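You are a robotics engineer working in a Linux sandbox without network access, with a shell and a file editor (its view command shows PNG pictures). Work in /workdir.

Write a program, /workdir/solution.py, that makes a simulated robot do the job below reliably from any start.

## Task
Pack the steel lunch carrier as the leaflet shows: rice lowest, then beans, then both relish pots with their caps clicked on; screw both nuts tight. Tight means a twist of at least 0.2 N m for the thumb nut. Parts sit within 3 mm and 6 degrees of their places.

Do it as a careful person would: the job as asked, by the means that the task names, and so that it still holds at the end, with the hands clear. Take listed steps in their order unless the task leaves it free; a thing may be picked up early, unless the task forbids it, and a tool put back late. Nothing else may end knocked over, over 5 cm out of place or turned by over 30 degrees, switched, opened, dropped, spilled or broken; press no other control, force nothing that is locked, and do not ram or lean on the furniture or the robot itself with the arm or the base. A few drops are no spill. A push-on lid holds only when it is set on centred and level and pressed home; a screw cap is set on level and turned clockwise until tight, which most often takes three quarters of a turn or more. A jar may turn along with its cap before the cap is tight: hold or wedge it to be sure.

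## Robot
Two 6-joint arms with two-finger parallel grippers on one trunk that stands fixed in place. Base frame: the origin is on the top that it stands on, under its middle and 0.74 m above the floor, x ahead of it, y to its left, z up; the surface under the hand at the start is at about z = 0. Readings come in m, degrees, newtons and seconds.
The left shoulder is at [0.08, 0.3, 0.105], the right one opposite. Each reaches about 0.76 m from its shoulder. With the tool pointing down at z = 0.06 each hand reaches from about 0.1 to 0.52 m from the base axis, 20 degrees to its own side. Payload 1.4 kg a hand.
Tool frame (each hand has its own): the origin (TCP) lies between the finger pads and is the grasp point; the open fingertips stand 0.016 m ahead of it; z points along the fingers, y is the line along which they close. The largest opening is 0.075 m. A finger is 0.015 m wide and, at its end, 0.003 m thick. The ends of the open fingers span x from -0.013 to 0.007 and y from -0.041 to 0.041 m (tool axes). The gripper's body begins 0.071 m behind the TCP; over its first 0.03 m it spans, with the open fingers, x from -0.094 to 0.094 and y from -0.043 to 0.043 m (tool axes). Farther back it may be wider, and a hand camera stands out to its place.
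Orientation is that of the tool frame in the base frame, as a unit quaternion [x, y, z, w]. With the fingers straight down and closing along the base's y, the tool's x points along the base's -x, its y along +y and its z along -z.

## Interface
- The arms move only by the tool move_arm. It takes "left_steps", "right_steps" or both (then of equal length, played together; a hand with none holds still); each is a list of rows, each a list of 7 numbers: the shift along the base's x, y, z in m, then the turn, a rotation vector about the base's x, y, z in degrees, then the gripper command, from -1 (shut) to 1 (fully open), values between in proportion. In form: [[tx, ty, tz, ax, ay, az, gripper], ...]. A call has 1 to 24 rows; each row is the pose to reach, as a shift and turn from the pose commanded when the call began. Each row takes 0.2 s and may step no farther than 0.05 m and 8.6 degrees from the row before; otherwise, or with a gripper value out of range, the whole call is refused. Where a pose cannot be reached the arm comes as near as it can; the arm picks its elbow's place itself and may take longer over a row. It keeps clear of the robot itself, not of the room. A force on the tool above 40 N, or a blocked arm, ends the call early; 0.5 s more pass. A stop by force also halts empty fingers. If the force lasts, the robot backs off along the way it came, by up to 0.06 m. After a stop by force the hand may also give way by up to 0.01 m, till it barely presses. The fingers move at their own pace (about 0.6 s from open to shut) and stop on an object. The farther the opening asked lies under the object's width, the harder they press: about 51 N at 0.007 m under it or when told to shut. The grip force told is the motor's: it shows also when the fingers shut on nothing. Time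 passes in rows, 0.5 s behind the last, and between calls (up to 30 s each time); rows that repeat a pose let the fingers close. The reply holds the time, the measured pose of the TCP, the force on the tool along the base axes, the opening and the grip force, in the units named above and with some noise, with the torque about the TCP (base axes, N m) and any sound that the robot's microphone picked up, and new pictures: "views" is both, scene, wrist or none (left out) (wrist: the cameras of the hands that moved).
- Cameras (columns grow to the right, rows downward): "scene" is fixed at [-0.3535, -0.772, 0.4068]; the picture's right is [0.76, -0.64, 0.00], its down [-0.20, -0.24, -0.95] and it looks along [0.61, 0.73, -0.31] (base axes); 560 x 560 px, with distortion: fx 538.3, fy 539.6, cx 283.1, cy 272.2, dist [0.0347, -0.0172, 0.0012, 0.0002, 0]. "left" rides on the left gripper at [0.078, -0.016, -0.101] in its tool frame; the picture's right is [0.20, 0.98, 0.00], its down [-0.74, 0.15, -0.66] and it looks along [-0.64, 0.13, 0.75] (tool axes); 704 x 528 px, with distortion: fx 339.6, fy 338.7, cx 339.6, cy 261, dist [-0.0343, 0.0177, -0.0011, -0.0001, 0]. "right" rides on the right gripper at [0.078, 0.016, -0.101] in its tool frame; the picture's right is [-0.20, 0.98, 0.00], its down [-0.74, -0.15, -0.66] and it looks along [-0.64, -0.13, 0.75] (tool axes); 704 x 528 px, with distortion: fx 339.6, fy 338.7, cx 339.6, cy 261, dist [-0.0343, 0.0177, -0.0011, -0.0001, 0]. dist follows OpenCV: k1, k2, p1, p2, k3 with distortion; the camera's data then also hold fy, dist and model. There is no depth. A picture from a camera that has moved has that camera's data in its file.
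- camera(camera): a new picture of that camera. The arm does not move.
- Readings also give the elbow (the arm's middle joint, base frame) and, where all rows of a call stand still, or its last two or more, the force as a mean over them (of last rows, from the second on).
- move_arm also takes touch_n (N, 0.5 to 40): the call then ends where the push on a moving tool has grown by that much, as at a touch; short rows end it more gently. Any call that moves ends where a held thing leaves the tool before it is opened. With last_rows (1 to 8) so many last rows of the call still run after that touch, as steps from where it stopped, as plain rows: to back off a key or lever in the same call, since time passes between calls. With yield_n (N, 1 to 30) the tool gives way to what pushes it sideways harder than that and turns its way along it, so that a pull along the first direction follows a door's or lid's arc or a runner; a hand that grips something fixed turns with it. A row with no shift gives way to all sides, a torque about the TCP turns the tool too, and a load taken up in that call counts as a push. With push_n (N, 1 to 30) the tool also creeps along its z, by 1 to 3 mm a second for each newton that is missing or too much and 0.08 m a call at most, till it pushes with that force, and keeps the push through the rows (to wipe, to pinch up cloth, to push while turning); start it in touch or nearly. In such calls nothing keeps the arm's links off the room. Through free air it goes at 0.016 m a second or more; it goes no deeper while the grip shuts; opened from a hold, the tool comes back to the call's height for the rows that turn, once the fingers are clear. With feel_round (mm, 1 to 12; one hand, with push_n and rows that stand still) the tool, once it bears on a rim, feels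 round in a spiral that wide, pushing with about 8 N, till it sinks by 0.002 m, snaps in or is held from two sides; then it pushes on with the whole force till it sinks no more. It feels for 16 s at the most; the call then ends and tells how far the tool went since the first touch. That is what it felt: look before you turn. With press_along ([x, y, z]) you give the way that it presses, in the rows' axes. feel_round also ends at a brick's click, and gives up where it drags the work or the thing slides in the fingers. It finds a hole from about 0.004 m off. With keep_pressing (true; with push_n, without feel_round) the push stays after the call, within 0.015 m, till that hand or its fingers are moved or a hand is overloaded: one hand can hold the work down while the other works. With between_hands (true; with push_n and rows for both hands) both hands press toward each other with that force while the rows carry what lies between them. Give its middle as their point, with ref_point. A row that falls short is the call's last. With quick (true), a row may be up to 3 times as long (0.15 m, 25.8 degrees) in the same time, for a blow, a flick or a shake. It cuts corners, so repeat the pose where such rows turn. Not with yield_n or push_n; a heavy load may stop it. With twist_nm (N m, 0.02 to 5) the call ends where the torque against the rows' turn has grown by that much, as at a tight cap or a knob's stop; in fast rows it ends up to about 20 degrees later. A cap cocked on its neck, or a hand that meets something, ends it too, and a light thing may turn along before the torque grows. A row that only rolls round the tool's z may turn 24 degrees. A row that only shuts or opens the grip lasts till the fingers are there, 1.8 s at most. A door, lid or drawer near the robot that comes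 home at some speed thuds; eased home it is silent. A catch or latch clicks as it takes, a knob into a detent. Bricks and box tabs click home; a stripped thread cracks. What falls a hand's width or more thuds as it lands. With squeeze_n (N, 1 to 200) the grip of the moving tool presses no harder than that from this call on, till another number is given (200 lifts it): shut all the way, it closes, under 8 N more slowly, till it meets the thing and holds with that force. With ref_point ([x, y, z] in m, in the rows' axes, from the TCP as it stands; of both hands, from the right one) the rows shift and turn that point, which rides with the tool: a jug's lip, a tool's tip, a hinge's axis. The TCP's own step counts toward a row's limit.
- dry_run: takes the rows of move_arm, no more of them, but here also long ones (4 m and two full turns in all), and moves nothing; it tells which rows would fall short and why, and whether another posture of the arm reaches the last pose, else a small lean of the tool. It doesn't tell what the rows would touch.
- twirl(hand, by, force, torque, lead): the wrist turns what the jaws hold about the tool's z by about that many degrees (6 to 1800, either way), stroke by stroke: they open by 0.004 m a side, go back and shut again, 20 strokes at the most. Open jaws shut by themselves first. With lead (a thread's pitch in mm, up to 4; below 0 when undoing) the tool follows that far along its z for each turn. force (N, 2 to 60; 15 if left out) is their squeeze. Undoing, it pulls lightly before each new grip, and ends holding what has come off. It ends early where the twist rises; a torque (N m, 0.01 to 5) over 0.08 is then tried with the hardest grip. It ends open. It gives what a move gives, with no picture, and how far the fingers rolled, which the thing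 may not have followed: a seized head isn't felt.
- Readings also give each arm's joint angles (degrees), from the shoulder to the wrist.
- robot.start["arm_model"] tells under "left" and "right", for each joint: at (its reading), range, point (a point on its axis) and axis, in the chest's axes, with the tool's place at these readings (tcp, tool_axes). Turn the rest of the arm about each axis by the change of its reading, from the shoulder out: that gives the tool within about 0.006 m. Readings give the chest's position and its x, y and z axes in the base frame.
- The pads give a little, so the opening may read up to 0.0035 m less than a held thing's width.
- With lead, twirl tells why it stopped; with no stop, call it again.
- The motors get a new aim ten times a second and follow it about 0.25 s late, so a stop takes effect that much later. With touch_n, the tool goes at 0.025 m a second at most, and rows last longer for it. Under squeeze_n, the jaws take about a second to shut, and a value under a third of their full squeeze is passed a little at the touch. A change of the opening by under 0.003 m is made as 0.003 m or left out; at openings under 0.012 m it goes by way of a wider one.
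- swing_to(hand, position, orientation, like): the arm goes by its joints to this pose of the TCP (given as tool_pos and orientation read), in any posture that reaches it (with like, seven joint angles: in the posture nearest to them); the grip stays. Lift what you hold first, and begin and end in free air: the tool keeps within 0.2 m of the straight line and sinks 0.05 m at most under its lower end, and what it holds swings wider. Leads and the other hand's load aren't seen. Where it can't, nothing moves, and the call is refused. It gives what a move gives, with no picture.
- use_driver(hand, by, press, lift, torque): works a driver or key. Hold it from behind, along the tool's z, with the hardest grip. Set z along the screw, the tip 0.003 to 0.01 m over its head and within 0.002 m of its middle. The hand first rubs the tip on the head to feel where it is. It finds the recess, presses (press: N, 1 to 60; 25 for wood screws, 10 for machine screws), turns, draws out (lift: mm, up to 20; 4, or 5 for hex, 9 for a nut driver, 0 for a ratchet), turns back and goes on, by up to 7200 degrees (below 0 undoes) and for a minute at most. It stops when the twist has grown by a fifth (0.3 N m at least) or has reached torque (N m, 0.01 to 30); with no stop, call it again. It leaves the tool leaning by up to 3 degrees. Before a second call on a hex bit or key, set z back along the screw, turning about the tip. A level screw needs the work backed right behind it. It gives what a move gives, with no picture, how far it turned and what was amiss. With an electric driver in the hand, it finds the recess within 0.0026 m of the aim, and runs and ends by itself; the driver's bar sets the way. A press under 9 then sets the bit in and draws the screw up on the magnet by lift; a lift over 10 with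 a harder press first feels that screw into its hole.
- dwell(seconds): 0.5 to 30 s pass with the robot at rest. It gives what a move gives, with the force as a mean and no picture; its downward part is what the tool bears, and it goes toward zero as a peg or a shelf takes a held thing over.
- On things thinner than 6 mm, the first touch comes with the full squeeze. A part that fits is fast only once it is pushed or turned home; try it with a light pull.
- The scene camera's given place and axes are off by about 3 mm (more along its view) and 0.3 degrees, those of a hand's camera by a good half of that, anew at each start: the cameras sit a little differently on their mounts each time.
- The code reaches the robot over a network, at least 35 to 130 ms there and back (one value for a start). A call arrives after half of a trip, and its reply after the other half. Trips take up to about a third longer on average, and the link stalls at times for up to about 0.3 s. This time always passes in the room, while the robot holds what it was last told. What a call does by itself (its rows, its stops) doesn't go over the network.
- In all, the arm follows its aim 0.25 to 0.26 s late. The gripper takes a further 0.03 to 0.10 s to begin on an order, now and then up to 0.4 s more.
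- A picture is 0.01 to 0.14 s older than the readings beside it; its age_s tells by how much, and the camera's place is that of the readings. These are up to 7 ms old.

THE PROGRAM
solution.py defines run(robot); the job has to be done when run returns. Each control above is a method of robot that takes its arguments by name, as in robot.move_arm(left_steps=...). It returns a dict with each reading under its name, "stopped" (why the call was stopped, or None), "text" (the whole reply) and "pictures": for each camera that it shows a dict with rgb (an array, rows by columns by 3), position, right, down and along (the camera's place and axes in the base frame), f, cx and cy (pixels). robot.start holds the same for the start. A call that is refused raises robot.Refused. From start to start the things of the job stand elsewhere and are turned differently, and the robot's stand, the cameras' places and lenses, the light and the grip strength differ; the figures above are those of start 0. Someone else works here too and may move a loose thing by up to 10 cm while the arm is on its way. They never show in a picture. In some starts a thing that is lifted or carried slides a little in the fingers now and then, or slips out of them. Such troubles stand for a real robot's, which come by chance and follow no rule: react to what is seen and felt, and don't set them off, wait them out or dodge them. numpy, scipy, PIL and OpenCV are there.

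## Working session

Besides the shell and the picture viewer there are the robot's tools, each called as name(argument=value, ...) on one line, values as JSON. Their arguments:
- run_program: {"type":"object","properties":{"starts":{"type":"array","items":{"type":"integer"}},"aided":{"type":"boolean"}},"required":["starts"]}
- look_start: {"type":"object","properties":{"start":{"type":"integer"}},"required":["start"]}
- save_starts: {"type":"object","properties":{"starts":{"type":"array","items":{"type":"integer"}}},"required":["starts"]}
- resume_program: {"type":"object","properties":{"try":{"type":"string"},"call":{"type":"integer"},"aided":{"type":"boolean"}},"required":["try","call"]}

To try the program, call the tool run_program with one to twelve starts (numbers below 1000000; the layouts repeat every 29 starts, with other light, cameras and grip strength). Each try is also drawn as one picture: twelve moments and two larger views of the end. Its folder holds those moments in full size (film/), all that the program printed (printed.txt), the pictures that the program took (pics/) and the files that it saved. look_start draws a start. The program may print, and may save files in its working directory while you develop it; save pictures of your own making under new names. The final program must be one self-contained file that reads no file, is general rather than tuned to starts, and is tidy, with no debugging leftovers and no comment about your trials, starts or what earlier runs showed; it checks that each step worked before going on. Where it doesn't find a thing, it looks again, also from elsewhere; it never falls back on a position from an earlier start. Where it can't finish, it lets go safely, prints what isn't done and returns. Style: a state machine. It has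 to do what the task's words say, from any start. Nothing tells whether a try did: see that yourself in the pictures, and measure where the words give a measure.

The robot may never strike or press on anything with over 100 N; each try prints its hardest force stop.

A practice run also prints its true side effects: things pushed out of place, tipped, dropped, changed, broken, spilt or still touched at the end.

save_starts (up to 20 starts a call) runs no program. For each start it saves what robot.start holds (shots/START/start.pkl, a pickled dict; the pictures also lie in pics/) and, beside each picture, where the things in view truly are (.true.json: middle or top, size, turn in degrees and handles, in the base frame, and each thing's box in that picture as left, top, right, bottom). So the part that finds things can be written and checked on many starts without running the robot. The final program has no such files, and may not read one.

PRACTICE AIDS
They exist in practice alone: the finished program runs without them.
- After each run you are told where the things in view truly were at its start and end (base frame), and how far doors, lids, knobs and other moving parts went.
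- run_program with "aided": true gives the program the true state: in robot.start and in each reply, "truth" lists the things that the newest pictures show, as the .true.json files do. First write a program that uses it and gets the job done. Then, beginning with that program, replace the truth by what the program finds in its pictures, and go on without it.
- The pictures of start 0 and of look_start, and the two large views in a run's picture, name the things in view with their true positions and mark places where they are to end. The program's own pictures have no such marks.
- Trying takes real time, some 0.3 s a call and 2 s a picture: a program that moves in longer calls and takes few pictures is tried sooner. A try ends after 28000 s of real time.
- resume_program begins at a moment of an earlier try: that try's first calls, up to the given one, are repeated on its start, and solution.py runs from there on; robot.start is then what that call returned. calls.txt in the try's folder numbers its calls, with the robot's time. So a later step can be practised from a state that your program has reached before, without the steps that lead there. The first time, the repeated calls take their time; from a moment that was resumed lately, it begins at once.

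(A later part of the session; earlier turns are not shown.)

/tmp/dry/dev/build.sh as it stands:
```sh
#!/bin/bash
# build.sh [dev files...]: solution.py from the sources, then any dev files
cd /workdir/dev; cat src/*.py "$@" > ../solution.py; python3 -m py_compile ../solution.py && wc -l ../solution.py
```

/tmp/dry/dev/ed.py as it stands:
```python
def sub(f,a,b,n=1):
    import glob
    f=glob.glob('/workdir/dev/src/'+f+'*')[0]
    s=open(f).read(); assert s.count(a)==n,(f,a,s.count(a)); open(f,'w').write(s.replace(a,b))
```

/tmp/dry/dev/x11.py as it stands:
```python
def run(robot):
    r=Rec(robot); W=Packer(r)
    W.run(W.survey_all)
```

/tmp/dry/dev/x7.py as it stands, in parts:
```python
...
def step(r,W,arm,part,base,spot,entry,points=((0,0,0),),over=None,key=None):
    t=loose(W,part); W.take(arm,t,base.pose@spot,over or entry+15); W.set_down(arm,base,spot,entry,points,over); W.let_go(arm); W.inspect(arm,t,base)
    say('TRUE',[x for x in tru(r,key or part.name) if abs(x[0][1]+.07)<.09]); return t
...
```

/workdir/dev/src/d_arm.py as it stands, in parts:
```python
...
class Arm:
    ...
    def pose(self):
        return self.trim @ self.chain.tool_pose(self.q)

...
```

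```bash
cd /workdir/runs; grep -v "^clock\|base\|^== state" 070_start147/log.txt | awk '/=====/{b++} /TROUBLE/{t++} /twist [012] /{if(t==0||b==2){n++; if(n%12) next}} {print}' | sed 's/ n=.*//' | awk '/twist/{gsub(/True /,""); } {print}' | cut -c1-130 | tail -n +38 | head -190
```

```text
  nut 0.64 [ 0.07 -0.21 -0.04 -0.    0.    0.  ] (115, -10)
  shut 25.9 26.4 [0.27 0.69 0.03 0.47 0.21 0.22]
> tighten_nut 699
   twist 0 115.0 [-0.02 -0.66 -1.14 -0.12 -0.4   1.51] 0.25 [ 1.6 -2.  10. ] 25.6 53.5
   twist 0 111.0 [-0.81 -0.96 -1.66 -0.34  0.02  1.82] 0.17 [0.3 0.7 9.7] 25.6 54.2
   twist 0 107.0 [-1.39 -1.2  -1.94 -0.21  0.12  1.65] 0.22 [-1.  -1.4 10.4] 25.6 54.1
   twist 0 103.0 [-1.56 -2.09 -2.54 -0.55  0.35  1.17] 0.2 [-1.4 -1.7 11.6] 25.9 54.2
   twist 0 99.0 [-1.58 -2.49 -2.99 -0.61  0.34  1.13] 0.11 [ 0.3 -0.9 12.2] 25.6 54.1
   twist 0 95.0 [-1.95 -2.19 -3.5  -0.4   0.31  0.55] 0.06 [ 0.5 -0.4  5.4] 25.3 52.2
   twist 0 91.0 [-1.96 -2.24 -3.73 -0.48  0.31  1.19] 0.17 [-0.4 -1.7 14.1] 25.3 51.3
TROUBLE the fingers slide down the nut 708
> leave_nut 708
> start_over 711
> grasp_nut 711
   carrier 0.56 524 [-0.5  -0.48 -0.84] [ 2.3   2.19 -0.37  0.06 -0.09  1.57]
   carrier 0.54 576 [ 2.   -1.86 -3.16] [-0.28  0.26  1.01 -0.25 -0.14  0.05]
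  nut 0.76 [-0.15 -0.4  -0.06  0.   -0.   -0.  ] (115, -10)
  shut 25.6 26.4 [ 0.02 -0.07  1.    0.33 -0.27 -0.  ]
> tighten_nut 716
   twist 0 115.0 [ 0.12 -1.72 -0.94  0.08 -0.55  1.6 ] 0.28 [-0.1 -2.8 14.7] 25.3 53.1
   twist 0 111.0 [-0.67 -1.55 -1.3   0.07 -0.36  1.52] 0.33 [ 1.7 -2.5 14.3] 25.3 52.6
   twist 0 107.0 [-1.68 -1.72 -1.55  0.02 -0.07  1.33] 0.36 [ 0.5 -3.6 17.1] 25.3 53.9
   twist 0 103.0 [-2.29 -2.   -1.41 -0.04 -0.1   1.49] 0.24 [0.3 1.5 1.8] 25.3 53.8
   twist 0 99.0 [-2.89 -2.11 -1.66  0.1   0.09  1.46] 0.34 [ 2.1 -1.1 12. ] 25.6 54.4
   twist 0 95.0 [-3.81 -2.34 -1.66 -0.04  0.37  1.71] 0.25 [-0.5 -1.5 14.9] 25.6 54.8
   twist 0 91.0 [-4.93 -2.02 -2.11 -0.09  0.47  1.6 ] 0.42 [ 2.3 -3.4 17.4] 25.9 53.9
   twist 0 87.0 [-4.86 -2.64 -2.51 -0.14  0.54  1.3 ] 0.23 [-1.2 -2.1 18.2] 25.9 53.8
   twist 0 83.0 [-5.   -2.71 -3.21 -0.06  0.8   1.29] 0.1 [0.  0.3 6.2] 25.6 54.1
   twist 0 79.0 [-4.97 -2.54 -3.57 -0.28  0.96  0.99] 0.17 [-0.9  0.   6. ] 25.6 54.6
   twist 0 75.0 [-5.12 -2.31 -3.86 -0.27  0.73  1.27] 0.19 [-0.1 -1.8 12. ] 25.3 54.0
   twist 0 71.0 [-5.28 -2.26 -4.21 -0.27  0.75  1.56] 0.26 [ 0.9 -1.1  6. ] 25.3 53.3
TROUBLE the fingers slide down the nut 730
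> leave_nut 730
> start_over 733
> grasp_nut 733
   carrier 0.15 560 [ 0.04 -0.17 -0.06] [-0.18  0.77 -2.22  0.21  0.1   0.15]
   carrier 0.06 560 [ 0.57 -1.08 -1.21] [-0.08  0.15 -1.65  0.02  0.19  0.02]
TROUBLE the carrier is not where it was 736
> seek_carrier 736
  find carrier 0.72 [  4.92  -7.58  -0.13  -0.01   0.07 -10.01]
> start_over 739
> grasp_nut 739
   carrier 0.68 549 [0.07 0.08 0.02] [-0.34 -0.36  1.01 -0.07 -0.01 -0.01]
   carrier 0.56 548 [0.34 0.4  0.06] [-0.05 -0.06  0.97 -0.06 -0.01  0.01]
  nut 0.66 [-0.17 -0.27  0.02  0.    0.    0.  ] (115, -5)
  shut 25.9 26.5 [ 0.72 -0.17 -0.49 -0.24 -0.11 -0.23]
> tighten_nut 745
   twist 0 115.0 [-0.25 -1.02 -0.86 -0.31 -0.31  1.92] 0.31 [-0.7  1.9  5.1] 25.6 52.8
   twist 0 111.0 [-0.55 -0.86 -1.36 -0.3  -0.06  1.5 ] 0.25 [ 2.5 -0.7 11.1] 25.6 52.7
   twist 0 107.0 [-0.66 -0.74 -1.77 -0.48 -0.06  1.1 ] 0.08 [ 1.7 -1.  10.7] 25.6 52.1
   twist 0 103.0 [-0.93 -0.47 -2.07 -0.29  0.22  1.43] 0.19 [ 0.2 -0.6  9.6] 25.3 50.7
   twist 0 99.0 [-0.54 -0.51 -2.27 -0.34 -0.1   2.07] 0.36 [1.4 0.2 6.4] 25.3 50.0
   twist 0 95.0 [-1.17 -1.2  -2.46 -0.43 -0.1   1.8 ] 0.23 [ 0.2 -0.8 13.4] 25.0 50.1
   twist 0 91.0 [-1.96 -0.84 -2.87 -0.31  0.04  1.62] 0.23 [1.5 1.2 4.6] 25.3 50.6
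   twist 0 87.0 [-2.29 -0.75 -2.94 -0.23  0.08  2.67] 0.44 [ 0.2 -1.9  8.3] 25.3 50.8
   twist 0 83.0 [-2.12 -1.07 -3.04 -0.75 -0.09  3.77] 0.55 [1.1 0.  5.3] 25.6 51.6
   twist 0 79.0 [-2.22 -1.23 -3.22 -0.61  0.02  3.33] 0.5 [ 2.1 -1.3  7.5] 25.6 53.1
   twist 0 75.0 [-2.3  -1.34 -3.39 -0.53  0.06  2.7 ] 0.42 [ 2.5 -0.6  6.5] 25.6 53.2
   twist 0 71.0 [-2.64 -1.63 -3.5  -0.69  0.31  2.07] 0.28 [1.1 0.4 5.7] 25.6 52.4
   twist 0 67.0 [-2.71 -1.95 -3.63 -0.65  0.49  1.72] 0.24 [1.9 0.2 7.3] 25.6 51.2
TROUBLE the fingers slide down the nut 760
> leave_nut 760
> start_over 763
> grasp_nut 763
   carrier 0.6 591 [-0.63 -0.27 -0.88] [ 2.89  1.26 -0.37  0.21 -0.19  1.64]
   carrier 0.55 594 [ 0.67 -1.47 -3.08] [-0.09  0.21  0.48  0.04 -0.1   0.03]
  nut 0.74 [-0.61 -0.56 -0.07  0.   -0.    0.  ] (115, -5)
  shut 25.9 26.6 [ 0.55 -0.5   0.01  0.27  0.09  0.14]
> tighten_nut 769
   twist 0 115.0 [ 0.35 -0.52 -0.68 -0.01 -0.38  3.03] 0.47 [ 1.7 -0.3 12.9] 25.6 52.6
   twist 0 111.0 [ 0.18 -0.17 -0.74 -0.15 -0.45  3.2 ] 0.33 [ 1.3  3.8 12.6] 25.6 53.6
   twist 0 107.0 [ 0.39 -0.12 -1.12 -0.05 -0.48  2.82] 0.42 [0.9 0.1 8.8] 25.6 54.0
   twist 0 103.0 [ 0.15  0.07 -1.27 -0.07 -0.22  2.72] 0.35 [1.4 0.8 7.6] 25.6 54.3
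   twist 0 99.0 [-0.33  0.5  -1.37 -0.   -0.28  1.66] 0.24 [ 1.3 -1.9 11.7] 25.6 52.1
   twist 0 95.0 [-0.21  0.78 -1.51 -0.04 -0.18  2.08] 0.24 [1.9 0.8 4.6] 25.3 51.1
   twist 0 91.0 [ 0.17  1.16 -1.65 -0.06 -0.27  2.71] 0.36 [2.7 0.4 7.6] 25.0 50.4
   twist 0 87.0 [ 0.5   1.38 -1.82  0.07 -0.55  3.57] 0.49 [0.6 1.2 7.1] 25.3 51.0
   twist 0 83.0 [ 0.66  1.76 -1.8   0.38 -0.7   4.43] 0.66 [1.9 0.4 5.7] 25.3 52.2
   twist 0 79.0 [ 0.62  1.35 -1.89  0.01 -0.52  3.78] 0.5 [2.3 1.3 5.5] 25.6 52.8
> release 781
> inspect 784
   carrier 0.59 607 [-0.26 -0.15 -0.68] [ 1.19  0.68  0.26  0.07 -0.1   1.44]
   carrier 0.5 653 [ 2.02 -2.58 -2.63] [-0.28  0.36  0.96 -0.14 -0.    0.06]
  PLACED tightening of the right thumb nut [0.76, 0.66, 0.15] [-0.36 -0.19 -0.47  0.04 -0.16  0.02] ('TRUE', array([ 63.9,   0.5, 
> next_step 786
===== tightening of the left thumb nut
> start_over 786
> grasp_nut 786
   carrier 0.38 201 [ 0.47 -0.41 -0.22] [-2.15  1.9  -1.76  0.82 -0.05  0.49]
   carrier 0.3 232 [-0.08 -1.96 -2.97] [ 0.01  0.28  0.49 -0.33  0.6   0.  ]
  nut 0.77 [ 0.45 -0.09 -0.06 -0.    0.    0.  ] (120, -5)
  shut 25.6 26.0 [ 0.35  0.37  0.81 -0.08 -0.07  0.12]
> tighten_nut 796
   twist 0 112.0 [-0.77 -0.69 -0.93 -0.48  0.02  0.64] 0.15 [ 0.8 -0.3  9.7] 25.6 52.7
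   twist 0 64.0 [-2.23 -0.43 -1.12  0.26  0.06  0.28] 0.06 [ 1.8 -0.1 10.4] 25.3 52.0
   twist 0 16.0 [-2.19  0.7  -1.21 -0.24 -0.54  0.88] 0.21 [-0.1 -2.3  6.4] 25.3 52.2
   twist 1 92.0 [-1.09 -1.13 -1.21 -0.52  0.06  1.25] 0.13 [ 1.8 -0.6  9.9] 25.3 54.2
   twist 1 44.0 [-2.61 -0.59 -1.58 -0.51 -0.34  1.85] 0.21 [ 0.  -1.2  7.2] 25.3 54.1
   twist 2 120.0 [-0.03 -0.32 -0.5   0.04 -0.18  1.3 ] 0.21 [3.  1.1 9.8] 25.0 54.1
   twist 2 72.0 [-1.41 -0.32 -0.6  -0.04 -0.61  2.88] 0.42 [1.9 0.5 9.8] 25.3 53.9
> release 885
> inspect 888
   carrier 0.48 159 [ 0.21 -0.16 -0.06] [-0.98  0.76  1.57  0.18  0.55  0.19]
   carrier 0.41 154 [ 1.24 -0.67 -0.59] [-0.17  0.09  1.47  0.26  0.51  0.01]
  PLACED tightening of the left thumb nut [0.75, 0.68, 0.71] [ 0.   -0.1  -0.04  0.18 -0.03 -0.03] ('TRUE', array([-64. ,  -1.8, 1
> next_step 890
===== second tightening of the right thumb nut
> start_over 890
> grasp_nut 890
   carrier 0.61 571 [ 0.05 -0.19 -0.33] [-0.24  0.85 -0.    0.18 -0.12  0.77]
   carrier 0.48 613 [ 2.1  -1.09 -1.35] [-0.3   0.15  0.48  0.05 -0.09  0.04]
  nut 0.68 [-0.48 -0.74 -0.15  0.   -0.    0.  ] (115, -5)
  shut 25.6 26.5 [ 0.6  -0.62  0.36  0.06 -0.2   0.05]
> tighten_nut 896
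   twist 0 115.0 [ 0.23 -0.62 -0.9  -0.19 -0.68  2.88] 0.45 [ 0.1 -0.4  6.6] 25.6 52.6
   twist 0 111.0 [-0.34 -0.42 -1.11 -0.22 -0.6   3.14] 0.46 [0.1 1.  9.3] 25.6 53.7
   twist 0 107.0 [-0.41 -0.08 -1.36 -0.08 -0.71  2.7 ] 0.46 [ 1.8 -0.1  9.4] 25.9 53.8
   twist 0 103.0 [-0.94  0.1  -1.63 -0.35 -0.24  1.91] 0.3 [ 2.1 -0.2  9.5] 25.6 54.2
   twist 0 99.0 [-0.89  0.24 -1.93 -0.21  0.03  1.66] 0.23 [1.8 0.8 7.4] 25.6 53.4
   twist 0 95.0 [-0.67  0.87 -2.19  0.13 -0.39  1.47] 0.2 [ 0.4 -0.4  7.4] 25.3 51.6
   twist 0 91.0 [-0.5   0.94 -2.21 -0.23 -0.29  2.7 ] 0.42 [1.  0.7 8.6] 25.0 50.9
   twist 0 87.0 [-0.61  1.56 -2.11 -0.21 -0.69  3.35] 0.66 [4.5 1.6 9. ] 25.3 51.8
   twist 0 83.0 [-0.36  1.91 -2.19  0.05 -0.56  3.74] 0.62 [1.4 1.3 5.7] 25.3 52.9
   twist 0 79.0 [-0.32  1.93 -2.49  0.23 -0.69  3.02] 0.53 [1.4 0.8 9. ] 25.6 54.0
   twist 0 75.0 [-0.54  1.72 -2.69 -0.2  -0.61  2.48] 0.4 [3.  0.6 8.5] 25.9 54.4
> release 909
> inspect 912
   carrier 0.61 652 [-0.11 -0.09 -0.52] [ 0.5   0.4   0.16  0.05 -0.11  1.15]
   carrier 0.49 690 [ 1.94 -2.11 -1.9 ] [-0.27  0.3   0.62 -0.11 -0.03  0.06]
  PLACED second tightening of the right thumb nut [0.83, 0.71, 0.13] [-0.32 -0.07 -0.34 -0.05 -0.11  0.17] ('TRUE', array([ 63.5, 
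> next_step 914
===== second tightening of the left thumb nut
> start_over 914
> grasp_nut 914
   carrier 0.47 211 [ 0.15 -0.39 -0.15] [-0.71  1.79 -0.64  0.23  0.45  0.29]
   carrier 0.31 236 [ 1.3  -1.95 -0.94] [-0.18  0.27 -0.22  0.01  0.13 -0.  ]
  nut 0.77 [ 0.23 -0.21 -0.02  0.    0.   -0.  ] (120, -5)
  shut 25.9 26.0 [ 0.57 -0.33 -0.17  0.14 -0.45 -0.03]
> tighten_nut 920
   twist 0 120.0 [ 0.24 -0.82 -1.41 -0.47 -0.48  2.15] 0.38 [ 2.5  0.6 10.5] 25.9 52.7
   twist 0 116.0 [ 0.   -0.56 -1.48 -0.75 -0.26  2.32] 0.28 [ 2.6  0.4 10.1] 25.9 52.7
   twist 0 112.0 [-0.22 -0.27 -1.62 -0.49 -0.28  1.53] 0.2 [ 1.5  0.8 10.7] 25.6 51.4
   twist 0 108.0 [-0.81  0.69 -1.85 -0.26 -0.14  1.15] 0.16 [1.5 1.3 9.9] 25.3 49.2
   twist 0 104.0 [-0.2   0.47 -2.   -0.43 -0.31  2.48] 0.35 [0.5 0.4 8.1] 25.3 49.6
   twist 0 100.0 [-0.41  1.13 -2.09 -0.47 -0.47  2.75] 0.41 [0.9 0.1 7.5] 25.3 50.2
   twist 0 96.0 [-0.4   1.2  -2.16 -0.49 -0.42  2.8 ] 0.35 [ 1.5  1.4 11. ] 25.3 49.5
   twist 0 92.0 [-1.42  1.67 -1.83 -0.46 -0.29  3.29] 0.66 [ 6.2  3.1 13.4] 25.3 49.4
   twist 0 88.0 [-0.96  1.47 -2.07 -0.62 -0.37  3.17] 0.47 [ 2.8  0.8 10. ] 25.3 49.5
   twist 0 84.0 [-0.66  1.33 -2.09 -0.88 -0.32  3.4 ] 0.42 [2.1 1.1 8.5] 25.3 50.1
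   twist 0 80.0 [-0.77  1.53 -2.14 -0.88 -0.48  3.25] 0.54 [ 3.6  0.7 10.3] 25.3 50.7
> release 933
> inspect 936
   carrier 0.47 150 [ 0.23 -0.18  0.04] [-1.04  0.81  0.51  0.24  0.47 -0.04]
   carrier 0.33 147 [ 1.15 -0.96  0.14] [-0.16  0.13  0.44  0.22  0.42  0.01]
  PLACED second tightening of the left thumb nut [0.78, 0.69, 0.7] [-0.15 -0.08 -0.1   0.12 -0.05  0.07] ('TRUE', array([-63.6,  -
> next_step 938
> <lambda> 938
```

```bash
cd /workdir/dev; python3 - <<'E'
from ed import sub
sub('i_','''        """Turn the nut by small steps until it bears the full twist once, or a firm one often, beyond the arm's own friction.

        Much more would make the fingers ride over its lobes. A push on it keeps the carrier from turning along.
        """
        arm, (first, last), firm_steps = self.arm, self.arc, 0
''','''        """Turn the nut by small steps until it has borne the full twist once, or a firm one several times.

        Both count beyond the arm's own friction; much more would make the fingers ride over the nut's lobes
        and slide down it. A push on the nut keeps the carrier from turning along.
        """
        arm, (first, last) = self.arm, self.arc
''')
sub('i_',"""                firm_steps += arm.twist - friction > self.FIRM
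                if not ran or arm.twist - friction > self.TIGHT or firm_steps == 8:
                    return self.release
                if self.standoff < height - 3:
""","""                twist, slid = arm.twist - friction, self.standoff < height - 2.2
                self.firm_twists += twist > self.FIRM
                if not ran or twist > self.TIGHT or self.firm_twists >= (2 if slid else 6):
                    return self.release
                if slid:
""")
sub('i_',"""        self.troubles, self.jams, self.regrips, self.failed, self.idle_twists = 0, 0, 0, [], []
""","""        self.troubles = self.jams = self.regrips = self.firm_twists = 0
        self.failed, self.idle_twists = [], []
""")
sub('i_',"""        self.step, self.spot = step, pose(step.spot)
        self.troubles, self.jams, self.regrips, self.failed = 0, 0, 0, []
""","""        self.step, self.spot, self.failed = step, pose(step.spot), []
        self.troubles = self.jams = self.regrips = self.firm_twists = 0
""")
E
./build.sh rec.py x11.py; python3 dry.py 9 2>&1 | tail -3
```

```text
2193 ../solution.py
9 [234. -83.] -91 49s narrow [6] aside 1 arc [125, 125] [] [] {}
```

run_program(starts=[151,152,153,154,155,156,157,158,159,160,162,163], aided=true)

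```text
start 151: the program ran to its end; ended at 1710 s after 905 calls; force stops 0; side effects: none; picture: runs/071_start151/film.png
truly, at the start (base frame, m): lunch carrier frame middle [0.211, -0.082, 0.084], turned -88.0 degrees; rice tin middle [0.205, 0.314, 0.031], turned 0.0 degrees; dished tin lid middle [0.363, 0.444, 0.015], turned 180.0 degrees; bean tin middle [0.205, 0.184, 0.031], turned 0.0 degrees; dished tin lid middle [0.363, 0.314, 0.015], turned 180.0 degrees; relish tin middle [0.205, 0.444, 0.031], turned 0.0 degrees; dished tin lid middle [0.363, 0.184, 0.015], turned 180.0 degrees; relish pot middle [0.167, -0.243, 0.02], turned 177.0 degrees; relish pot middle [0.163, -0.311, 0.02], turned 177.0 degrees; carrying bar middle [0.294, -0.294, 0.032], turned -93.0 degrees; red lunch spoon middle [0.32, -0.386, 0.078], turned -93.0 degrees; blue lunch fork middle [0.317, -0.436, 0.077], turned -93.0 degrees; relish pot cap middle [0.235, -0.246, 0.013], turned 177.0 degrees; thumb nut middle [0.158, -0.418, 0.016], turned 177.0 degrees; relish pot cap middle [0.231, -0.314, 0.013], turned 177.0 degrees; thumb nut middle [0.226, -0.421, 0.016], turned 177.0 degrees
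truly, at the end (base frame, m): lunch carrier frame middle [0.21, -0.081, 0.084], turned -89.0 degrees; rice tin middle [0.196, -0.081, 0.029], turned -89.0 degrees; dished tin lid middle [0.197, -0.081, 0.143], turned 99.0 degrees; bean tin middle [0.196, -0.081, 0.077], turned -89.0 degrees; dished tin lid middle [0.197, -0.081, 0.095], turned 147.0 degrees; relish tin middle [0.196, -0.081, 0.125], turned -89.0 degrees; dished tin lid middle [0.197, -0.08, 0.047], turned -174.0 degrees; carrying bar middle [0.197, -0.081, 0.173], turned -89.0 degrees; red lunch spoon middle [0.267, -0.05, 0.076], turned 92.0 degrees; blue lunch fork middle [0.268, -0.109, 0.075], turned 92.0 degrees; thumb nut middle [0.194, -0.018, 0.164], turned -64.0 degrees; thumb nut middle [0.198, -0.146, 0.164], turned -75.0 degrees; large green board middle [0.275, 0.314, 0.004], turned -90.0 degrees; small green board middle [0.247, -0.337, 0.019], turned -93.0 degrees; green checked napkin middle [0.552, 0.398, 0.02], its own corners [[0.562, 0.414, 0.001], [0.458, 0.465, 0.001], [0.479, 0.312, 0.001], [0.632, 0.33, 0.011]], 27% lying open; lunch carrier leaflet middle [0.535, -0.076, 0.133], turned -90.0 degrees
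carrying bar: the carrying bar is not in the fingers
The lunch carrier is packed.

start 152: the program ran to its end; ended at 1530 s after 811 calls; force stops 0; side effects: none; picture: runs/071_start152/film.png
truly, at the start (base frame, m): lunch carrier frame middle [0.261, -0.083, 0.084], turned -95.0 degrees; rice tin middle [0.255, 0.314, 0.031], turned 0.0 degrees; dished tin lid middle [0.413, 0.444, 0.015], turned 180.0 degrees; bean tin middle [0.255, 0.184, 0.031], turned 0.0 degrees; dished tin lid middle [0.413, 0.314, 0.015], turned 180.0 degrees; relish tin middle [0.255, 0.444, 0.031], turned 0.0 degrees; dished tin lid middle [0.413, 0.184, 0.015], turned 180.0 degrees; relish pot middle [0.21, -0.221, 0.02], turned 180.0 degrees; relish pot middle [0.21, -0.289, 0.02], turned 180.0 degrees; carrying bar middle [0.34, -0.266, 0.032], turned -90.0 degrees; red lunch spoon middle [0.37, -0.356, 0.078], turned -90.0 degrees; blue lunch fork middle [0.37, -0.406, 0.077], turned -90.0 degrees; relish pot cap middle [0.278, -0.221, 0.013], turned 180.0 degrees; thumb nut middle [0.21, -0.396, 0.016], turned 180.0 degrees; relish pot cap middle [0.278, -0.289, 0.013], turned 180.0 degrees; thumb nut middle [0.278, -0.396, 0.016], turned 180.0 degrees
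truly, at the end (base frame, m): lunch carrier frame middle [0.261, -0.083, 0.084], turned -95.0 degrees; rice tin middle [0.247, -0.081, 0.029], turned -95.0 degrees; dished tin lid middle [0.247, -0.081, 0.143], turned 85.0 degrees; bean tin middle [0.247, -0.082, 0.077], turned -95.0 degrees; dished tin lid middle [0.247, -0.081, 0.095], turned 142.0 degrees; relish tin middle [0.247, -0.081, 0.125], turned -95.0 degrees; dished tin lid middle [0.248, -0.081, 0.047], turned 173.0 degrees; carrying bar middle [0.247, -0.082, 0.173], turned -95.0 degrees; red lunch spoon middle [0.32, -0.058, 0.076], turned 86.0 degrees; blue lunch fork middle [0.315, -0.118, 0.075], turned 85.0 degrees; thumb nut middle [0.241, -0.145, 0.164], turned -59.0 degrees; thumb nut middle [0.252, -0.018, 0.164], turned -7.0 degrees; large green board middle [0.325, 0.314, 0.004], turned -90.0 degrees; small green board middle [0.295, -0.311, 0.019], turned -90.0 degrees; lunch carrier leaflet middle [0.555, -0.106, 0.133], turned -89.0 degrees; green checked napkin middle [0.602, 0.398, 0.02], its own corners [[0.612, 0.414, 0.001], [0.508, 0.465, 0.001], [0.529, 0.312, 0.001], [0.682, 0.33, 0.011]], 27% lying open
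The lunch carrier is packed.

start 153: the program ran to its end; ended at 1621 s after 876 calls; force stops 0; side effects: none; picture: runs/071_start153/film.png
truly, at the start (base frame, m): lunch carrier frame middle [0.227, -0.079, 0.084], turned -91.0 degrees; rice tin middle [0.205, 0.314, 0.031], turned 0.0 degrees; dished tin lid middle [0.363, 0.444, 0.015], turned 180.0 degrees; bean tin middle [0.205, 0.184, 0.031], turned 0.0 degrees; dished tin lid middle [0.363, 0.314, 0.015], turned 180.0 degrees; relish tin middle [0.205, 0.444, 0.031], turned 0.0 degrees; dished tin lid middle [0.363, 0.184, 0.015], turned 180.0 degrees; relish pot middle [0.16, -0.221, 0.02], turned 180.0 degrees; relish pot middle [0.16, -0.289, 0.02], turned 180.0 degrees; carrying bar middle [0.29, -0.266, 0.032], turned -90.0 degrees; red lunch spoon middle [0.32, -0.356, 0.078], turned -90.0 degrees; blue lunch fork middle [0.32, -0.406, 0.077], turned -90.0 degrees; relish pot cap middle [0.228, -0.221, 0.013], turned 180.0 degrees; thumb nut middle [0.16, -0.396, 0.016], turned 180.0 degrees; relish pot cap middle [0.228, -0.289, 0.013], turned 180.0 degrees; thumb nut middle [0.228, -0.396, 0.016], turned 180.0 degrees
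truly, at the end (base frame, m): lunch carrier frame middle [0.228, -0.078, 0.084], turned -95.0 degrees; rice tin middle [0.214, -0.076, 0.029], turned -95.0 degrees; dished tin lid middle [0.213, -0.077, 0.143], turned 86.0 degrees; bean tin middle [0.214, -0.077, 0.077], turned -95.0 degrees; dished tin lid middle [0.214, -0.077, 0.095], turned 140.0 degrees; relish tin middle [0.214, -0.077, 0.125], turned -95.0 degrees; dished tin lid middle [0.214, -0.077, 0.047], turned 174.0 degrees; carrying bar middle [0.215, -0.078, 0.173], turned -95.0 degrees; red lunch spoon middle [0.288, -0.052, 0.076], turned 86.0 degrees; blue lunch fork middle [0.283, -0.112, 0.075], turned 86.0 degrees; thumb nut middle [0.209, -0.141, 0.164], turned -9.0 degrees; thumb nut middle [0.219, -0.013, 0.164], turned 25.0 degrees; large green board middle [0.275, 0.314, 0.004], turned -90.0 degrees; small green board middle [0.245, -0.311, 0.019], turned -90.0 degrees; green checked napkin middle [0.552, 0.398, 0.02], its own corners [[0.562, 0.414, 0.001], [0.458, 0.465, 0.001], [0.479, 0.312, 0.001], [0.632, 0.33, 0.011]], 27% lying open; lunch carrier leaflet middle [0.535, -0.076, 0.133], turned -90.0 degrees
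The lunch carrier is packed.

start 154: the program ran to its end; ended at 1704 s after 901 calls; force stops 0; side effects: none; picture: runs/071_start154/film.png
truly, at the start (base frame, m): lunch carrier frame middle [0.26, -0.083, 0.084], turned -91.0 degrees; rice tin middle [0.205, 0.314, 0.031], turned 0.0 degrees; dished tin lid middle [0.363, 0.444, 0.015], turned 180.0 degrees; bean tin middle [0.205, 0.184, 0.031], turned 0.0 degrees; dished tin lid middle [0.363, 0.314, 0.015], turned 180.0 degrees; relish tin middle [0.205, 0.444, 0.031], turned 0.0 degrees; dished tin lid middle [0.363, 0.184, 0.015], turned 180.0 degrees; relish pot middle [0.16, -0.289, 0.02], turned 180.0 degrees; carrying bar middle [0.29, -0.266, 0.032], turned -90.0 degrees; red lunch spoon middle [0.32, -0.356, 0.078], turned -90.0 degrees; blue lunch fork middle [0.32, -0.406, 0.077], turned -90.0 degrees; thumb nut middle [0.16, -0.396, 0.016], turned 180.0 degrees; relish pot cap middle [0.228, -0.289, 0.013], turned 180.0 degrees; thumb nut middle [0.228, -0.396, 0.016], turned 180.0 degrees; large green board middle [0.275, 0.314, 0.004], turned -90.0 degrees; small green board middle [0.245, -0.311, 0.019], turned -90.0 degrees
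truly, at the end (base frame, m): lunch carrier frame middle [0.259, -0.083, 0.084], turned -91.0 degrees; rice tin middle [0.245, -0.083, 0.029], turned -91.0 degrees; dished tin lid middle [0.247, -0.084, 0.143], turned 90.0 degrees; bean tin middle [0.244, -0.083, 0.077], turned -91.0 degrees; dished tin lid middle [0.245, -0.083, 0.095], turned 145.0 degrees; relish tin middle [0.246, -0.083, 0.125], turned -91.0 degrees; dished tin lid middle [0.246, -0.083, 0.047], turned -175.0 degrees; carrying bar middle [0.245, -0.083, 0.173], turned -90.0 degrees; blue lunch fork middle [0.316, -0.114, 0.075], turned 89.0 degrees; thumb nut middle [0.244, -0.146, 0.164], turned 6.0 degrees; thumb nut middle [0.246, -0.018, 0.164], turned -14.0 degrees; large green board middle [0.275, 0.314, 0.004], turned -90.0 degrees; small green board middle [0.245, -0.311, 0.019], turned -90.0 degrees; green checked napkin middle [0.552, 0.398, 0.02], its own corners [[0.562, 0.414, 0.001], [0.458, 0.465, 0.001], [0.479, 0.312, 0.001], [0.632, 0.33, 0.011]], 27% lying open; lunch carrier leaflet middle [0.539, -0.092, 0.133], turned -91.0 degrees
bean tin: the bean tin is not where it was
left thumb nut: the thumb nut has slid in the fingers
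The lunch carrier is packed.

start 155: the program ran to its end; ended at 1643 s after 873 calls; force stops 0; side effects: none; picture: runs/071_start155/film.png
truly, at the start (base frame, m): lunch carrier frame middle [0.282, -0.073, 0.084], turned -77.0 degrees; rice tin middle [0.255, 0.314, 0.031], turned 0.0 degrees; dished tin lid middle [0.413, 0.444, 0.015], turned 180.0 degrees; bean tin middle [0.255, 0.184, 0.031], turned 0.0 degrees; dished tin lid middle [0.413, 0.314, 0.015], turned 180.0 degrees; relish tin middle [0.255, 0.444, 0.031], turned 0.0 degrees; dished tin lid middle [0.413, 0.184, 0.015], turned 180.0 degrees; relish pot middle [0.214, -0.233, 0.02], turned -180.0 degrees; relish pot middle [0.215, -0.301, 0.02], turned -180.0 degrees; carrying bar middle [0.344, -0.277, 0.032], turned -90.0 degrees; red lunch spoon middle [0.375, -0.367, 0.078], turned -90.0 degrees; blue lunch fork middle [0.375, -0.417, 0.077], turned -90.0 degrees; relish pot cap middle [0.282, -0.232, 0.013], turned -180.0 degrees; relish pot cap middle [0.283, -0.3, 0.013], turned -180.0 degrees; thumb nut middle [0.283, -0.407, 0.016], turned -180.0 degrees; large green board middle [0.325, 0.314, 0.004], turned -90.0 degrees
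truly, at the end (base frame, m): lunch carrier frame middle [0.282, -0.073, 0.084], turned -77.0 degrees; rice tin middle [0.267, -0.077, 0.029], turned -77.0 degrees; dished tin lid middle [0.268, -0.078, 0.143], turned 96.0 degrees; bean tin middle [0.267, -0.076, 0.077], turned -78.0 degrees; dished tin lid middle [0.268, -0.078, 0.095], turned 103.0 degrees; relish tin middle [0.268, -0.077, 0.125], turned -77.0 degrees; dished tin lid middle [0.268, -0.078, 0.047], turned -169.0 degrees; carrying bar middle [0.268, -0.076, 0.173], turned 103.0 degrees; red lunch spoon middle [0.331, -0.032, 0.076], turned 103.0 degrees; blue lunch fork middle [0.344, -0.09, 0.075], turned 103.0 degrees; thumb nut middle [0.282, -0.139, 0.164], turned -75.0 degrees; thumb nut middle [0.254, -0.014, 0.164], turned -16.0 degrees; large green board middle [0.325, 0.314, 0.004], turned -90.0 degrees; small green board middle [0.3, -0.322, 0.019], turned -90.0 degrees; green checked napkin middle [0.602, 0.398, 0.02], its own corners [[0.612, 0.414, 0.001], [0.508, 0.465, 0.001], [0.529, 0.312, 0.001], [0.682, 0.33, 0.011]], 27% lying open; lunch carrier leaflet middle [0.561, -0.109, 0.133], turned -82.0 degrees
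left thumb nut: the thumb nut has slid in the fingers
The lunch carrier is packed.

start 156: the program ran to its end; ended at 1652 s after 859 calls; force stops 0; side effects: none; picture: runs/071_start156/film.png
truly, at the start (base frame, m): lunch carrier frame middle [0.212, -0.077, 0.084], turned -95.0 degrees; rice tin middle [0.205, 0.314, 0.031], turned 0.0 degrees; dished tin lid middle [0.363, 0.444, 0.015], turned 180.0 degrees; bean tin middle [0.205, 0.184, 0.031], turned 0.0 degrees; dished tin lid middle [0.363, 0.314, 0.015], turned 180.0 degrees; relish tin middle [0.205, 0.444, 0.031], turned 0.0 degrees; dished tin lid middle [0.363, 0.184, 0.015], turned 180.0 degrees; relish pot middle [0.154, -0.236, 0.02], turned -178.0 degrees; relish pot middle [0.156, -0.304, 0.02], turned -178.0 degrees; carrying bar middle [0.285, -0.278, 0.032], turned -88.0 degrees; red lunch spoon middle [0.318, -0.367, 0.078], turned -88.0 degrees; blue lunch fork middle [0.319, -0.417, 0.077], turned -88.0 degrees; relish pot cap middle [0.222, -0.234, 0.013], turned -178.0 degrees; thumb nut middle [0.159, -0.411, 0.016], turned -178.0 degrees; relish pot cap middle [0.224, -0.302, 0.013], turned -178.0 degrees; thumb nut middle [0.227, -0.409, 0.016], turned -178.0 degrees
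truly, at the end (base frame, m): lunch carrier frame middle [0.212, -0.077, 0.084], turned -96.0 degrees; rice tin middle [0.197, -0.076, 0.029], turned -96.0 degrees; dished tin lid middle [0.198, -0.076, 0.143], turned 92.0 degrees; bean tin middle [0.198, -0.076, 0.077], turned -95.0 degrees; dished tin lid middle [0.199, -0.075, 0.095], turned 132.0 degrees; relish tin middle [0.198, -0.075, 0.125], turned -96.0 degrees; dished tin lid middle [0.197, -0.075, 0.047], turned 177.0 degrees; carrying bar middle [0.198, -0.076, 0.173], turned -96.0 degrees; red lunch spoon middle [0.271, -0.053, 0.076], turned 85.0 degrees; blue lunch fork middle [0.266, -0.112, 0.075], turned 85.0 degrees; thumb nut middle [0.191, -0.139, 0.164], turned -154.0 degrees; thumb nut middle [0.203, -0.012, 0.164], turned 19.0 degrees; large green board middle [0.275, 0.314, 0.004], turned -90.0 degrees; small green board middle [0.242, -0.324, 0.019], turned -88.0 degrees; green checked napkin middle [0.552, 0.398, 0.02], its own corners [[0.562, 0.414, 0.001], [0.458, 0.465, 0.001], [0.479, 0.312, 0.001], [0.632, 0.33, 0.011]], 27% lying open; lunch carrier leaflet middle [0.539, -0.083, 0.133], turned -90.0 degrees
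The lunch carrier is packed.

start 157: the program ran to its end; ended at 1900 s after 1002 calls; force stops 0; side effects: none; picture: runs/071_start157/film.png
truly, at the start (base frame, m): lunch carrier frame middle [0.214, -0.079, 0.084], turned -89.0 degrees; rice tin middle [0.205, 0.314, 0.031], turned 0.0 degrees; dished tin lid middle [0.363, 0.444, 0.015], turned 180.0 degrees; bean tin middle [0.205, 0.184, 0.031], turned 0.0 degrees; dished tin lid middle [0.363, 0.314, 0.015], turned 180.0 degrees; relish tin middle [0.205, 0.444, 0.031], turned 0.0 degrees; dished tin lid middle [0.363, 0.184, 0.015], turned 180.0 degrees; relish pot middle [0.16, -0.221, 0.02], turned 180.0 degrees; relish pot middle [0.16, -0.289, 0.02], turned 180.0 degrees; carrying bar middle [0.29, -0.266, 0.032], turned -90.0 degrees; red lunch spoon middle [0.32, -0.356, 0.078], turned -90.0 degrees; blue lunch fork middle [0.32, -0.406, 0.077], turned -90.0 degrees; relish pot cap middle [0.228, -0.221, 0.013], turned 180.0 degrees; relish pot cap middle [0.228, -0.289, 0.013], turned 180.0 degrees; large green board middle [0.275, 0.314, 0.004], turned -90.0 degrees; small green board middle [0.245, -0.311, 0.019], turned -90.0 degrees
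truly, at the end (base frame, m): lunch carrier frame middle [0.213, -0.078, 0.084], turned -90.0 degrees; rice tin middle [0.198, -0.079, 0.029], turned -90.0 degrees; dished tin lid middle [0.2, -0.078, 0.143], turned 89.0 degrees; bean tin middle [0.198, -0.078, 0.077], turned -90.0 degrees; dished tin lid middle [0.198, -0.079, 0.095], turned 137.0 degrees; relish tin middle [0.199, -0.078, 0.125], turned 90.0 degrees; dished tin lid middle [0.199, -0.08, 0.047], turned 178.0 degrees; carrying bar middle [0.199, -0.079, 0.173], turned -90.0 degrees; red lunch spoon middle [0.27, -0.049, 0.076], turned 91.0 degrees; blue lunch fork middle [0.27, -0.108, 0.075], turned 89.0 degrees; thumb nut middle [0.198, -0.142, 0.164], turned -18.0 degrees; thumb nut middle [0.198, -0.014, 0.164], turned 10.0 degrees; large green board middle [0.275, 0.314, 0.004], turned -90.0 degrees; small green board middle [0.245, -0.311, 0.019], turned -90.0 degrees; green checked napkin middle [0.552, 0.398, 0.02], its own corners [[0.562, 0.414, 0.001], [0.458, 0.465, 0.001], [0.479, 0.312, 0.001], [0.632, 0.33, 0.011]], 27% lying open; lunch carrier leaflet middle [0.529, -0.107, 0.133], turned -88.0 degrees
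relish tin: the relish tin is not in the fingers
relish tin: the relish tin is not in the fingers
The lunch carrier is packed.

start 158: the program ran to its end; ended at 1626 s after 872 calls; force stops 0; side effects: none; picture: runs/071_start158/film.png
truly, at the start (base frame, m): lunch carrier frame middle [0.193, -0.087, 0.084], turned -89.0 degrees; rice tin middle [0.205, 0.314, 0.031], turned 0.0 degrees; dished tin lid middle [0.363, 0.444, 0.015], turned 180.0 degrees; bean tin middle [0.205, 0.184, 0.031], turned 0.0 degrees; dished tin lid middle [0.363, 0.314, 0.015], turned 180.0 degrees; relish tin middle [0.205, 0.444, 0.031], turned 0.0 degrees; dished tin lid middle [0.363, 0.184, 0.015], turned 180.0 degrees; relish pot middle [0.171, -0.241, 0.02], turned 178.0 degrees; relish pot middle [0.169, -0.309, 0.02], turned 178.0 degrees; carrying bar middle [0.3, -0.289, 0.032], turned -92.0 degrees; red lunch spoon middle [0.327, -0.38, 0.078], turned -92.0 degrees; blue lunch fork middle [0.326, -0.43, 0.077], turned -92.0 degrees; relish pot cap middle [0.239, -0.242, 0.013], turned 178.0 degrees; thumb nut middle [0.166, -0.416, 0.016], turned 178.0 degrees; relish pot cap middle [0.237, -0.31, 0.013], turned 178.0 degrees; thumb nut middle [0.234, -0.417, 0.016], turned 178.0 degrees
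truly, at the end (base frame, m): lunch carrier frame middle [0.192, -0.086, 0.084], turned -89.0 degrees; rice tin middle [0.177, -0.087, 0.029], turned -89.0 degrees; dished tin lid middle [0.178, -0.086, 0.143], turned 83.0 degrees; bean tin middle [0.178, -0.086, 0.077], turned -89.0 degrees; dished tin lid middle [0.178, -0.086, 0.095], turned 147.0 degrees; relish tin middle [0.178, -0.086, 0.125], turned -89.0 degrees; dished tin lid middle [0.178, -0.087, 0.047], turned -178.0 degrees; carrying bar middle [0.178, -0.086, 0.173], turned -89.0 degrees; red lunch spoon middle [0.249, -0.056, 0.076], turned 91.0 degrees; blue lunch fork middle [0.25, -0.115, 0.075], turned 91.0 degrees; thumb nut middle [0.176, -0.022, 0.164], turned -59.0 degrees; thumb nut middle [0.178, -0.15, 0.164], turned -70.0 degrees; large green board middle [0.275, 0.314, 0.004], turned -90.0 degrees; small green board middle [0.254, -0.333, 0.019], turned -92.0 degrees; green checked napkin middle [0.552, 0.398, 0.02], its own corners [[0.562, 0.414, 0.001], [0.458, 0.465, 0.001], [0.479, 0.312, 0.001], [0.632, 0.33, 0.011]], 27% lying open; lunch carrier leaflet middle [0.535, -0.076, 0.133], turned -90.0 degrees
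The lunch carrier is packed.

start 159: the program ran to its end; ended at 1819 s after 935 calls; force stops 0; side effects: none; picture: runs/071_start159/film.png
truly, at the start (base frame, m): lunch carrier frame middle [0.268, -0.077, 0.084], turned -80.0 degrees; rice tin middle [0.205, 0.314, 0.031], turned 0.0 degrees; dished tin lid middle [0.363, 0.444, 0.015], turned 180.0 degrees; bean tin middle [0.205, 0.184, 0.031], turned 0.0 degrees; dished tin lid middle [0.363, 0.314, 0.015], turned 180.0 degrees; relish tin middle [0.205, 0.444, 0.031], turned 0.0 degrees; dished tin lid middle [0.363, 0.184, 0.015], turned 180.0 degrees; relish pot middle [0.167, -0.317, 0.02], turned -175.0 degrees; carrying bar middle [0.295, -0.283, 0.032], turned -85.0 degrees; red lunch spoon middle [0.332, -0.37, 0.078], turned -85.0 degrees; blue lunch fork middle [0.336, -0.42, 0.077], turned -85.0 degrees; relish pot cap middle [0.229, -0.243, 0.013], turned -175.0 degrees; thumb nut middle [0.176, -0.423, 0.016], turned -175.0 degrees; relish pot cap middle [0.235, -0.311, 0.013], turned -175.0 degrees; thumb nut middle [0.244, -0.418, 0.016], turned -175.0 degrees; large green board middle [0.275, 0.314, 0.004], turned -90.0 degrees
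truly, at the end (base frame, m): lunch carrier frame middle [0.268, -0.077, 0.084], turned -80.0 degrees; rice tin middle [0.253, -0.08, 0.029], turned -80.0 degrees; dished tin lid middle [0.255, -0.079, 0.143], turned 94.0 degrees; bean tin middle [0.254, -0.079, 0.077], turned -80.0 degrees; dished tin lid middle [0.253, -0.079, 0.095], turned 157.0 degrees; relish tin middle [0.254, -0.079, 0.125], turned -80.0 degrees; dished tin lid middle [0.254, -0.079, 0.047], turned -163.0 degrees; carrying bar middle [0.255, -0.08, 0.173], turned 100.0 degrees; blue lunch fork middle [0.33, -0.096, 0.075], turned 100.0 degrees; thumb nut middle [0.265, -0.142, 0.164], turned -56.0 degrees; thumb nut middle [0.242, -0.016, 0.164], turned -12.0 degrees; large green board middle [0.275, 0.314, 0.004], turned -90.0 degrees; small green board middle [0.254, -0.332, 0.019], turned -85.0 degrees; green checked napkin middle [0.552, 0.398, 0.02], its own corners [[0.562, 0.414, 0.001], [0.458, 0.465, 0.001], [0.479, 0.312, 0.001], [0.632, 0.33, 0.011]], 27% lying open; lunch carrier leaflet middle [0.537, -0.082, 0.133], turned -90.0 degrees
rice tin: the rice tin does not sit in its place
carrying bar: the carrying bar is not in the fingers
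The lunch carrier is packed.

start 160: the program ran to its end; ended at 1695 s after 897 calls; force stops 0; side effects: none; picture: runs/071_start160/film.png
truly, at the start (base frame, m): lunch carrier frame middle [0.223, -0.078, 0.084], turned -93.0 degrees; rice tin middle [0.205, 0.314, 0.031], turned 0.0 degrees; dished tin lid middle [0.363, 0.444, 0.015], turned 180.0 degrees; bean tin middle [0.205, 0.184, 0.031], turned 0.0 degrees; dished tin lid middle [0.363, 0.314, 0.015], turned 180.0 degrees; relish tin middle [0.205, 0.444, 0.031], turned 0.0 degrees; dished tin lid middle [0.363, 0.184, 0.015], turned 180.0 degrees; relish pot middle [0.162, -0.292, 0.02], turned 179.0 degrees; carrying bar middle [0.293, -0.271, 0.032], turned -91.0 degrees; red lunch spoon middle [0.321, -0.361, 0.078], turned -91.0 degrees; blue lunch fork middle [0.32, -0.411, 0.077], turned -91.0 degrees; relish pot cap middle [0.232, -0.225, 0.013], turned 179.0 degrees; thumb nut middle [0.161, -0.399, 0.016], turned 179.0 degrees; relish pot cap middle [0.23, -0.293, 0.013], turned 179.0 degrees; thumb nut middle [0.228, -0.4, 0.016], turned 179.0 degrees; large green board middle [0.275, 0.314, 0.004], turned -90.0 degrees
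truly, at the end (base frame, m): lunch carrier frame middle [0.222, -0.078, 0.084], turned -94.0 degrees; rice tin middle [0.208, -0.077, 0.029], turned -94.0 degrees; dished tin lid middle [0.208, -0.076, 0.143], turned 77.0 degrees; bean tin middle [0.207, -0.076, 0.077], turned -94.0 degrees; dished tin lid middle [0.209, -0.076, 0.095], turned 132.0 degrees; relish tin middle [0.208, -0.076, 0.125], turned -94.0 degrees; dished tin lid middle [0.209, -0.077, 0.047], turned 173.0 degrees; carrying bar middle [0.209, -0.076, 0.173], turned -94.0 degrees; red lunch spoon middle [0.281, -0.052, 0.076], turned 87.0 degrees; blue lunch fork middle [0.278, -0.111, 0.075], turned 87.0 degrees; thumb nut middle [0.203, -0.141, 0.164], turned 3.0 degrees; thumb nut middle [0.212, -0.013, 0.164], turned 9.0 degrees; large green board middle [0.275, 0.314, 0.004], turned -90.0 degrees; small green board middle [0.247, -0.315, 0.019], turned -91.0 degrees; green checked napkin middle [0.552, 0.398, 0.02], its own corners [[0.562, 0.414, 0.001], [0.458, 0.465, 0.001], [0.479, 0.312, 0.001], [0.632, 0.33, 0.011]], 27% lying open; lunch carrier leaflet middle [0.537, -0.066, 0.133], turned -91.0 degrees
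left thumb nut: the thumb nut has slid in the fingers
The lunch carrier is packed.

start 162: the program ran to its end; ended at 1644 s after 853 calls; force stops 0; side effects: none; picture: runs/071_start162/film.png
truly, at the start (base frame, m): lunch carrier frame middle [0.208, -0.083, 0.084], turned -95.0 degrees; rice tin middle [0.205, 0.314, 0.031], turned 0.0 degrees; dished tin lid middle [0.363, 0.444, 0.015], turned 180.0 degrees; bean tin middle [0.205, 0.184, 0.031], turned 0.0 degrees; dished tin lid middle [0.363, 0.314, 0.015], turned 180.0 degrees; relish tin middle [0.205, 0.444, 0.031], turned 0.0 degrees; dished tin lid middle [0.363, 0.184, 0.015], turned 180.0 degrees; relish pot middle [0.162, -0.24, 0.02], turned 179.0 degrees; relish pot middle [0.161, -0.308, 0.02], turned 179.0 degrees; carrying bar middle [0.291, -0.288, 0.032], turned -91.0 degrees; red lunch spoon middle [0.319, -0.379, 0.078], turned -91.0 degrees; blue lunch fork middle [0.318, -0.429, 0.077], turned -91.0 degrees; relish pot cap middle [0.23, -0.242, 0.013], turned 179.0 degrees; thumb nut middle [0.158, -0.415, 0.016], turned 179.0 degrees; relish pot cap middle [0.229, -0.31, 0.013], turned 179.0 degrees; thumb nut middle [0.226, -0.416, 0.016], turned 179.0 degrees
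truly, at the end (base frame, m): lunch carrier frame middle [0.207, -0.082, 0.084], turned -95.0 degrees; rice tin middle [0.192, -0.081, 0.029], turned -95.0 degrees; dished tin lid middle [0.194, -0.08, 0.143], turned 95.0 degrees; bean tin middle [0.193, -0.08, 0.077], turned -94.0 degrees; dished tin lid middle [0.192, -0.08, 0.095], turned 141.0 degrees; relish tin middle [0.194, -0.08, 0.125], turned -95.0 degrees; dished tin lid middle [0.193, -0.081, 0.047], turned -180.0 degrees; carrying bar middle [0.194, -0.08, 0.173], turned -95.0 degrees; red lunch spoon middle [0.268, -0.057, 0.076], turned 86.0 degrees; blue lunch fork middle [0.263, -0.117, 0.075], turned 85.0 degrees; thumb nut middle [0.198, -0.017, 0.164], turned -88.0 degrees; thumb nut middle [0.188, -0.145, 0.164], turned -76.0 degrees; large green board middle [0.275, 0.314, 0.004], turned -90.0 degrees; small green board middle [0.245, -0.332, 0.019], turned -91.0 degrees; green checked napkin middle [0.552, 0.398, 0.02], its own corners [[0.562, 0.414, 0.001], [0.458, 0.465, 0.001], [0.479, 0.312, 0.001], [0.632, 0.33, 0.011]], 27% lying open; lunch carrier leaflet middle [0.542, -0.084, 0.133], turned -90.0 degrees
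rice tin: the rice tin does not go in
The lunch carrier is packed.

start 163: the program ran to its end; ended at 1654 s after 906 calls; force stops 0; side effects: none; picture: runs/071_start163/film.png
truly, at the start (base frame, m): lunch carrier frame middle [0.267, -0.072, 0.084], turned -85.0 degrees; rice tin middle [0.205, 0.314, 0.031], turned 0.0 degrees; dished tin lid middle [0.363, 0.444, 0.015], turned 180.0 degrees; bean tin middle [0.205, 0.184, 0.031], turned 0.0 degrees; dished tin lid middle [0.363, 0.314, 0.015], turned 180.0 degrees; relish tin middle [0.205, 0.444, 0.031], turned 0.0 degrees; dished tin lid middle [0.363, 0.184, 0.015], turned 180.0 degrees; relish pot middle [0.159, -0.253, 0.02], turned -177.0 degrees; relish pot middle [0.162, -0.32, 0.02], turned -177.0 degrees; carrying bar middle [0.291, -0.291, 0.032], turned -87.0 degrees; red lunch spoon middle [0.326, -0.379, 0.078], turned -87.0 degrees; blue lunch fork middle [0.328, -0.429, 0.077], turned -87.0 degrees; relish pot cap middle [0.227, -0.249, 0.013], turned -177.0 degrees; thumb nut middle [0.168, -0.427, 0.016], turned -177.0 degrees; relish pot cap middle [0.23, -0.317, 0.013], turned -177.0 degrees; thumb nut middle [0.236, -0.424, 0.016], turned -177.0 degrees
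truly, at the end (base frame, m): lunch carrier frame middle [0.266, -0.071, 0.084], turned -85.0 degrees; rice tin middle [0.252, -0.073, 0.029], turned -85.0 degrees; dished tin lid middle [0.253, -0.071, 0.143], turned 87.0 degrees; bean tin middle [0.251, -0.072, 0.077], turned -85.0 degrees; dished tin lid middle [0.251, -0.072, 0.095], turned 152.0 degrees; relish tin middle [0.252, -0.072, 0.125], turned -85.0 degrees; dished tin lid middle [0.252, -0.074, 0.047], turned -171.0 degrees; carrying bar middle [0.253, -0.073, 0.173], turned -85.0 degrees; blue lunch fork middle [0.326, -0.096, 0.075], turned 95.0 degrees; thumb nut middle [0.257, -0.136, 0.164], turned -137.0 degrees; thumb nut middle [0.246, -0.009, 0.164], turned 11.0 degrees; large green board middle [0.275, 0.314, 0.004], turned -90.0 degrees; small green board middle [0.248, -0.338, 0.019], turned -87.0 degrees; green checked napkin middle [0.552, 0.398, 0.02], its own corners [[0.562, 0.414, 0.001], [0.458, 0.465, 0.001], [0.479, 0.312, 0.001], [0.632, 0.33, 0.011]], 27% lying open; lunch carrier leaflet middle [0.535, -0.076, 0.133], turned -90.0 degrees
bean tin: the bean tin is not where it was
The lunch carrier is packed.
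```

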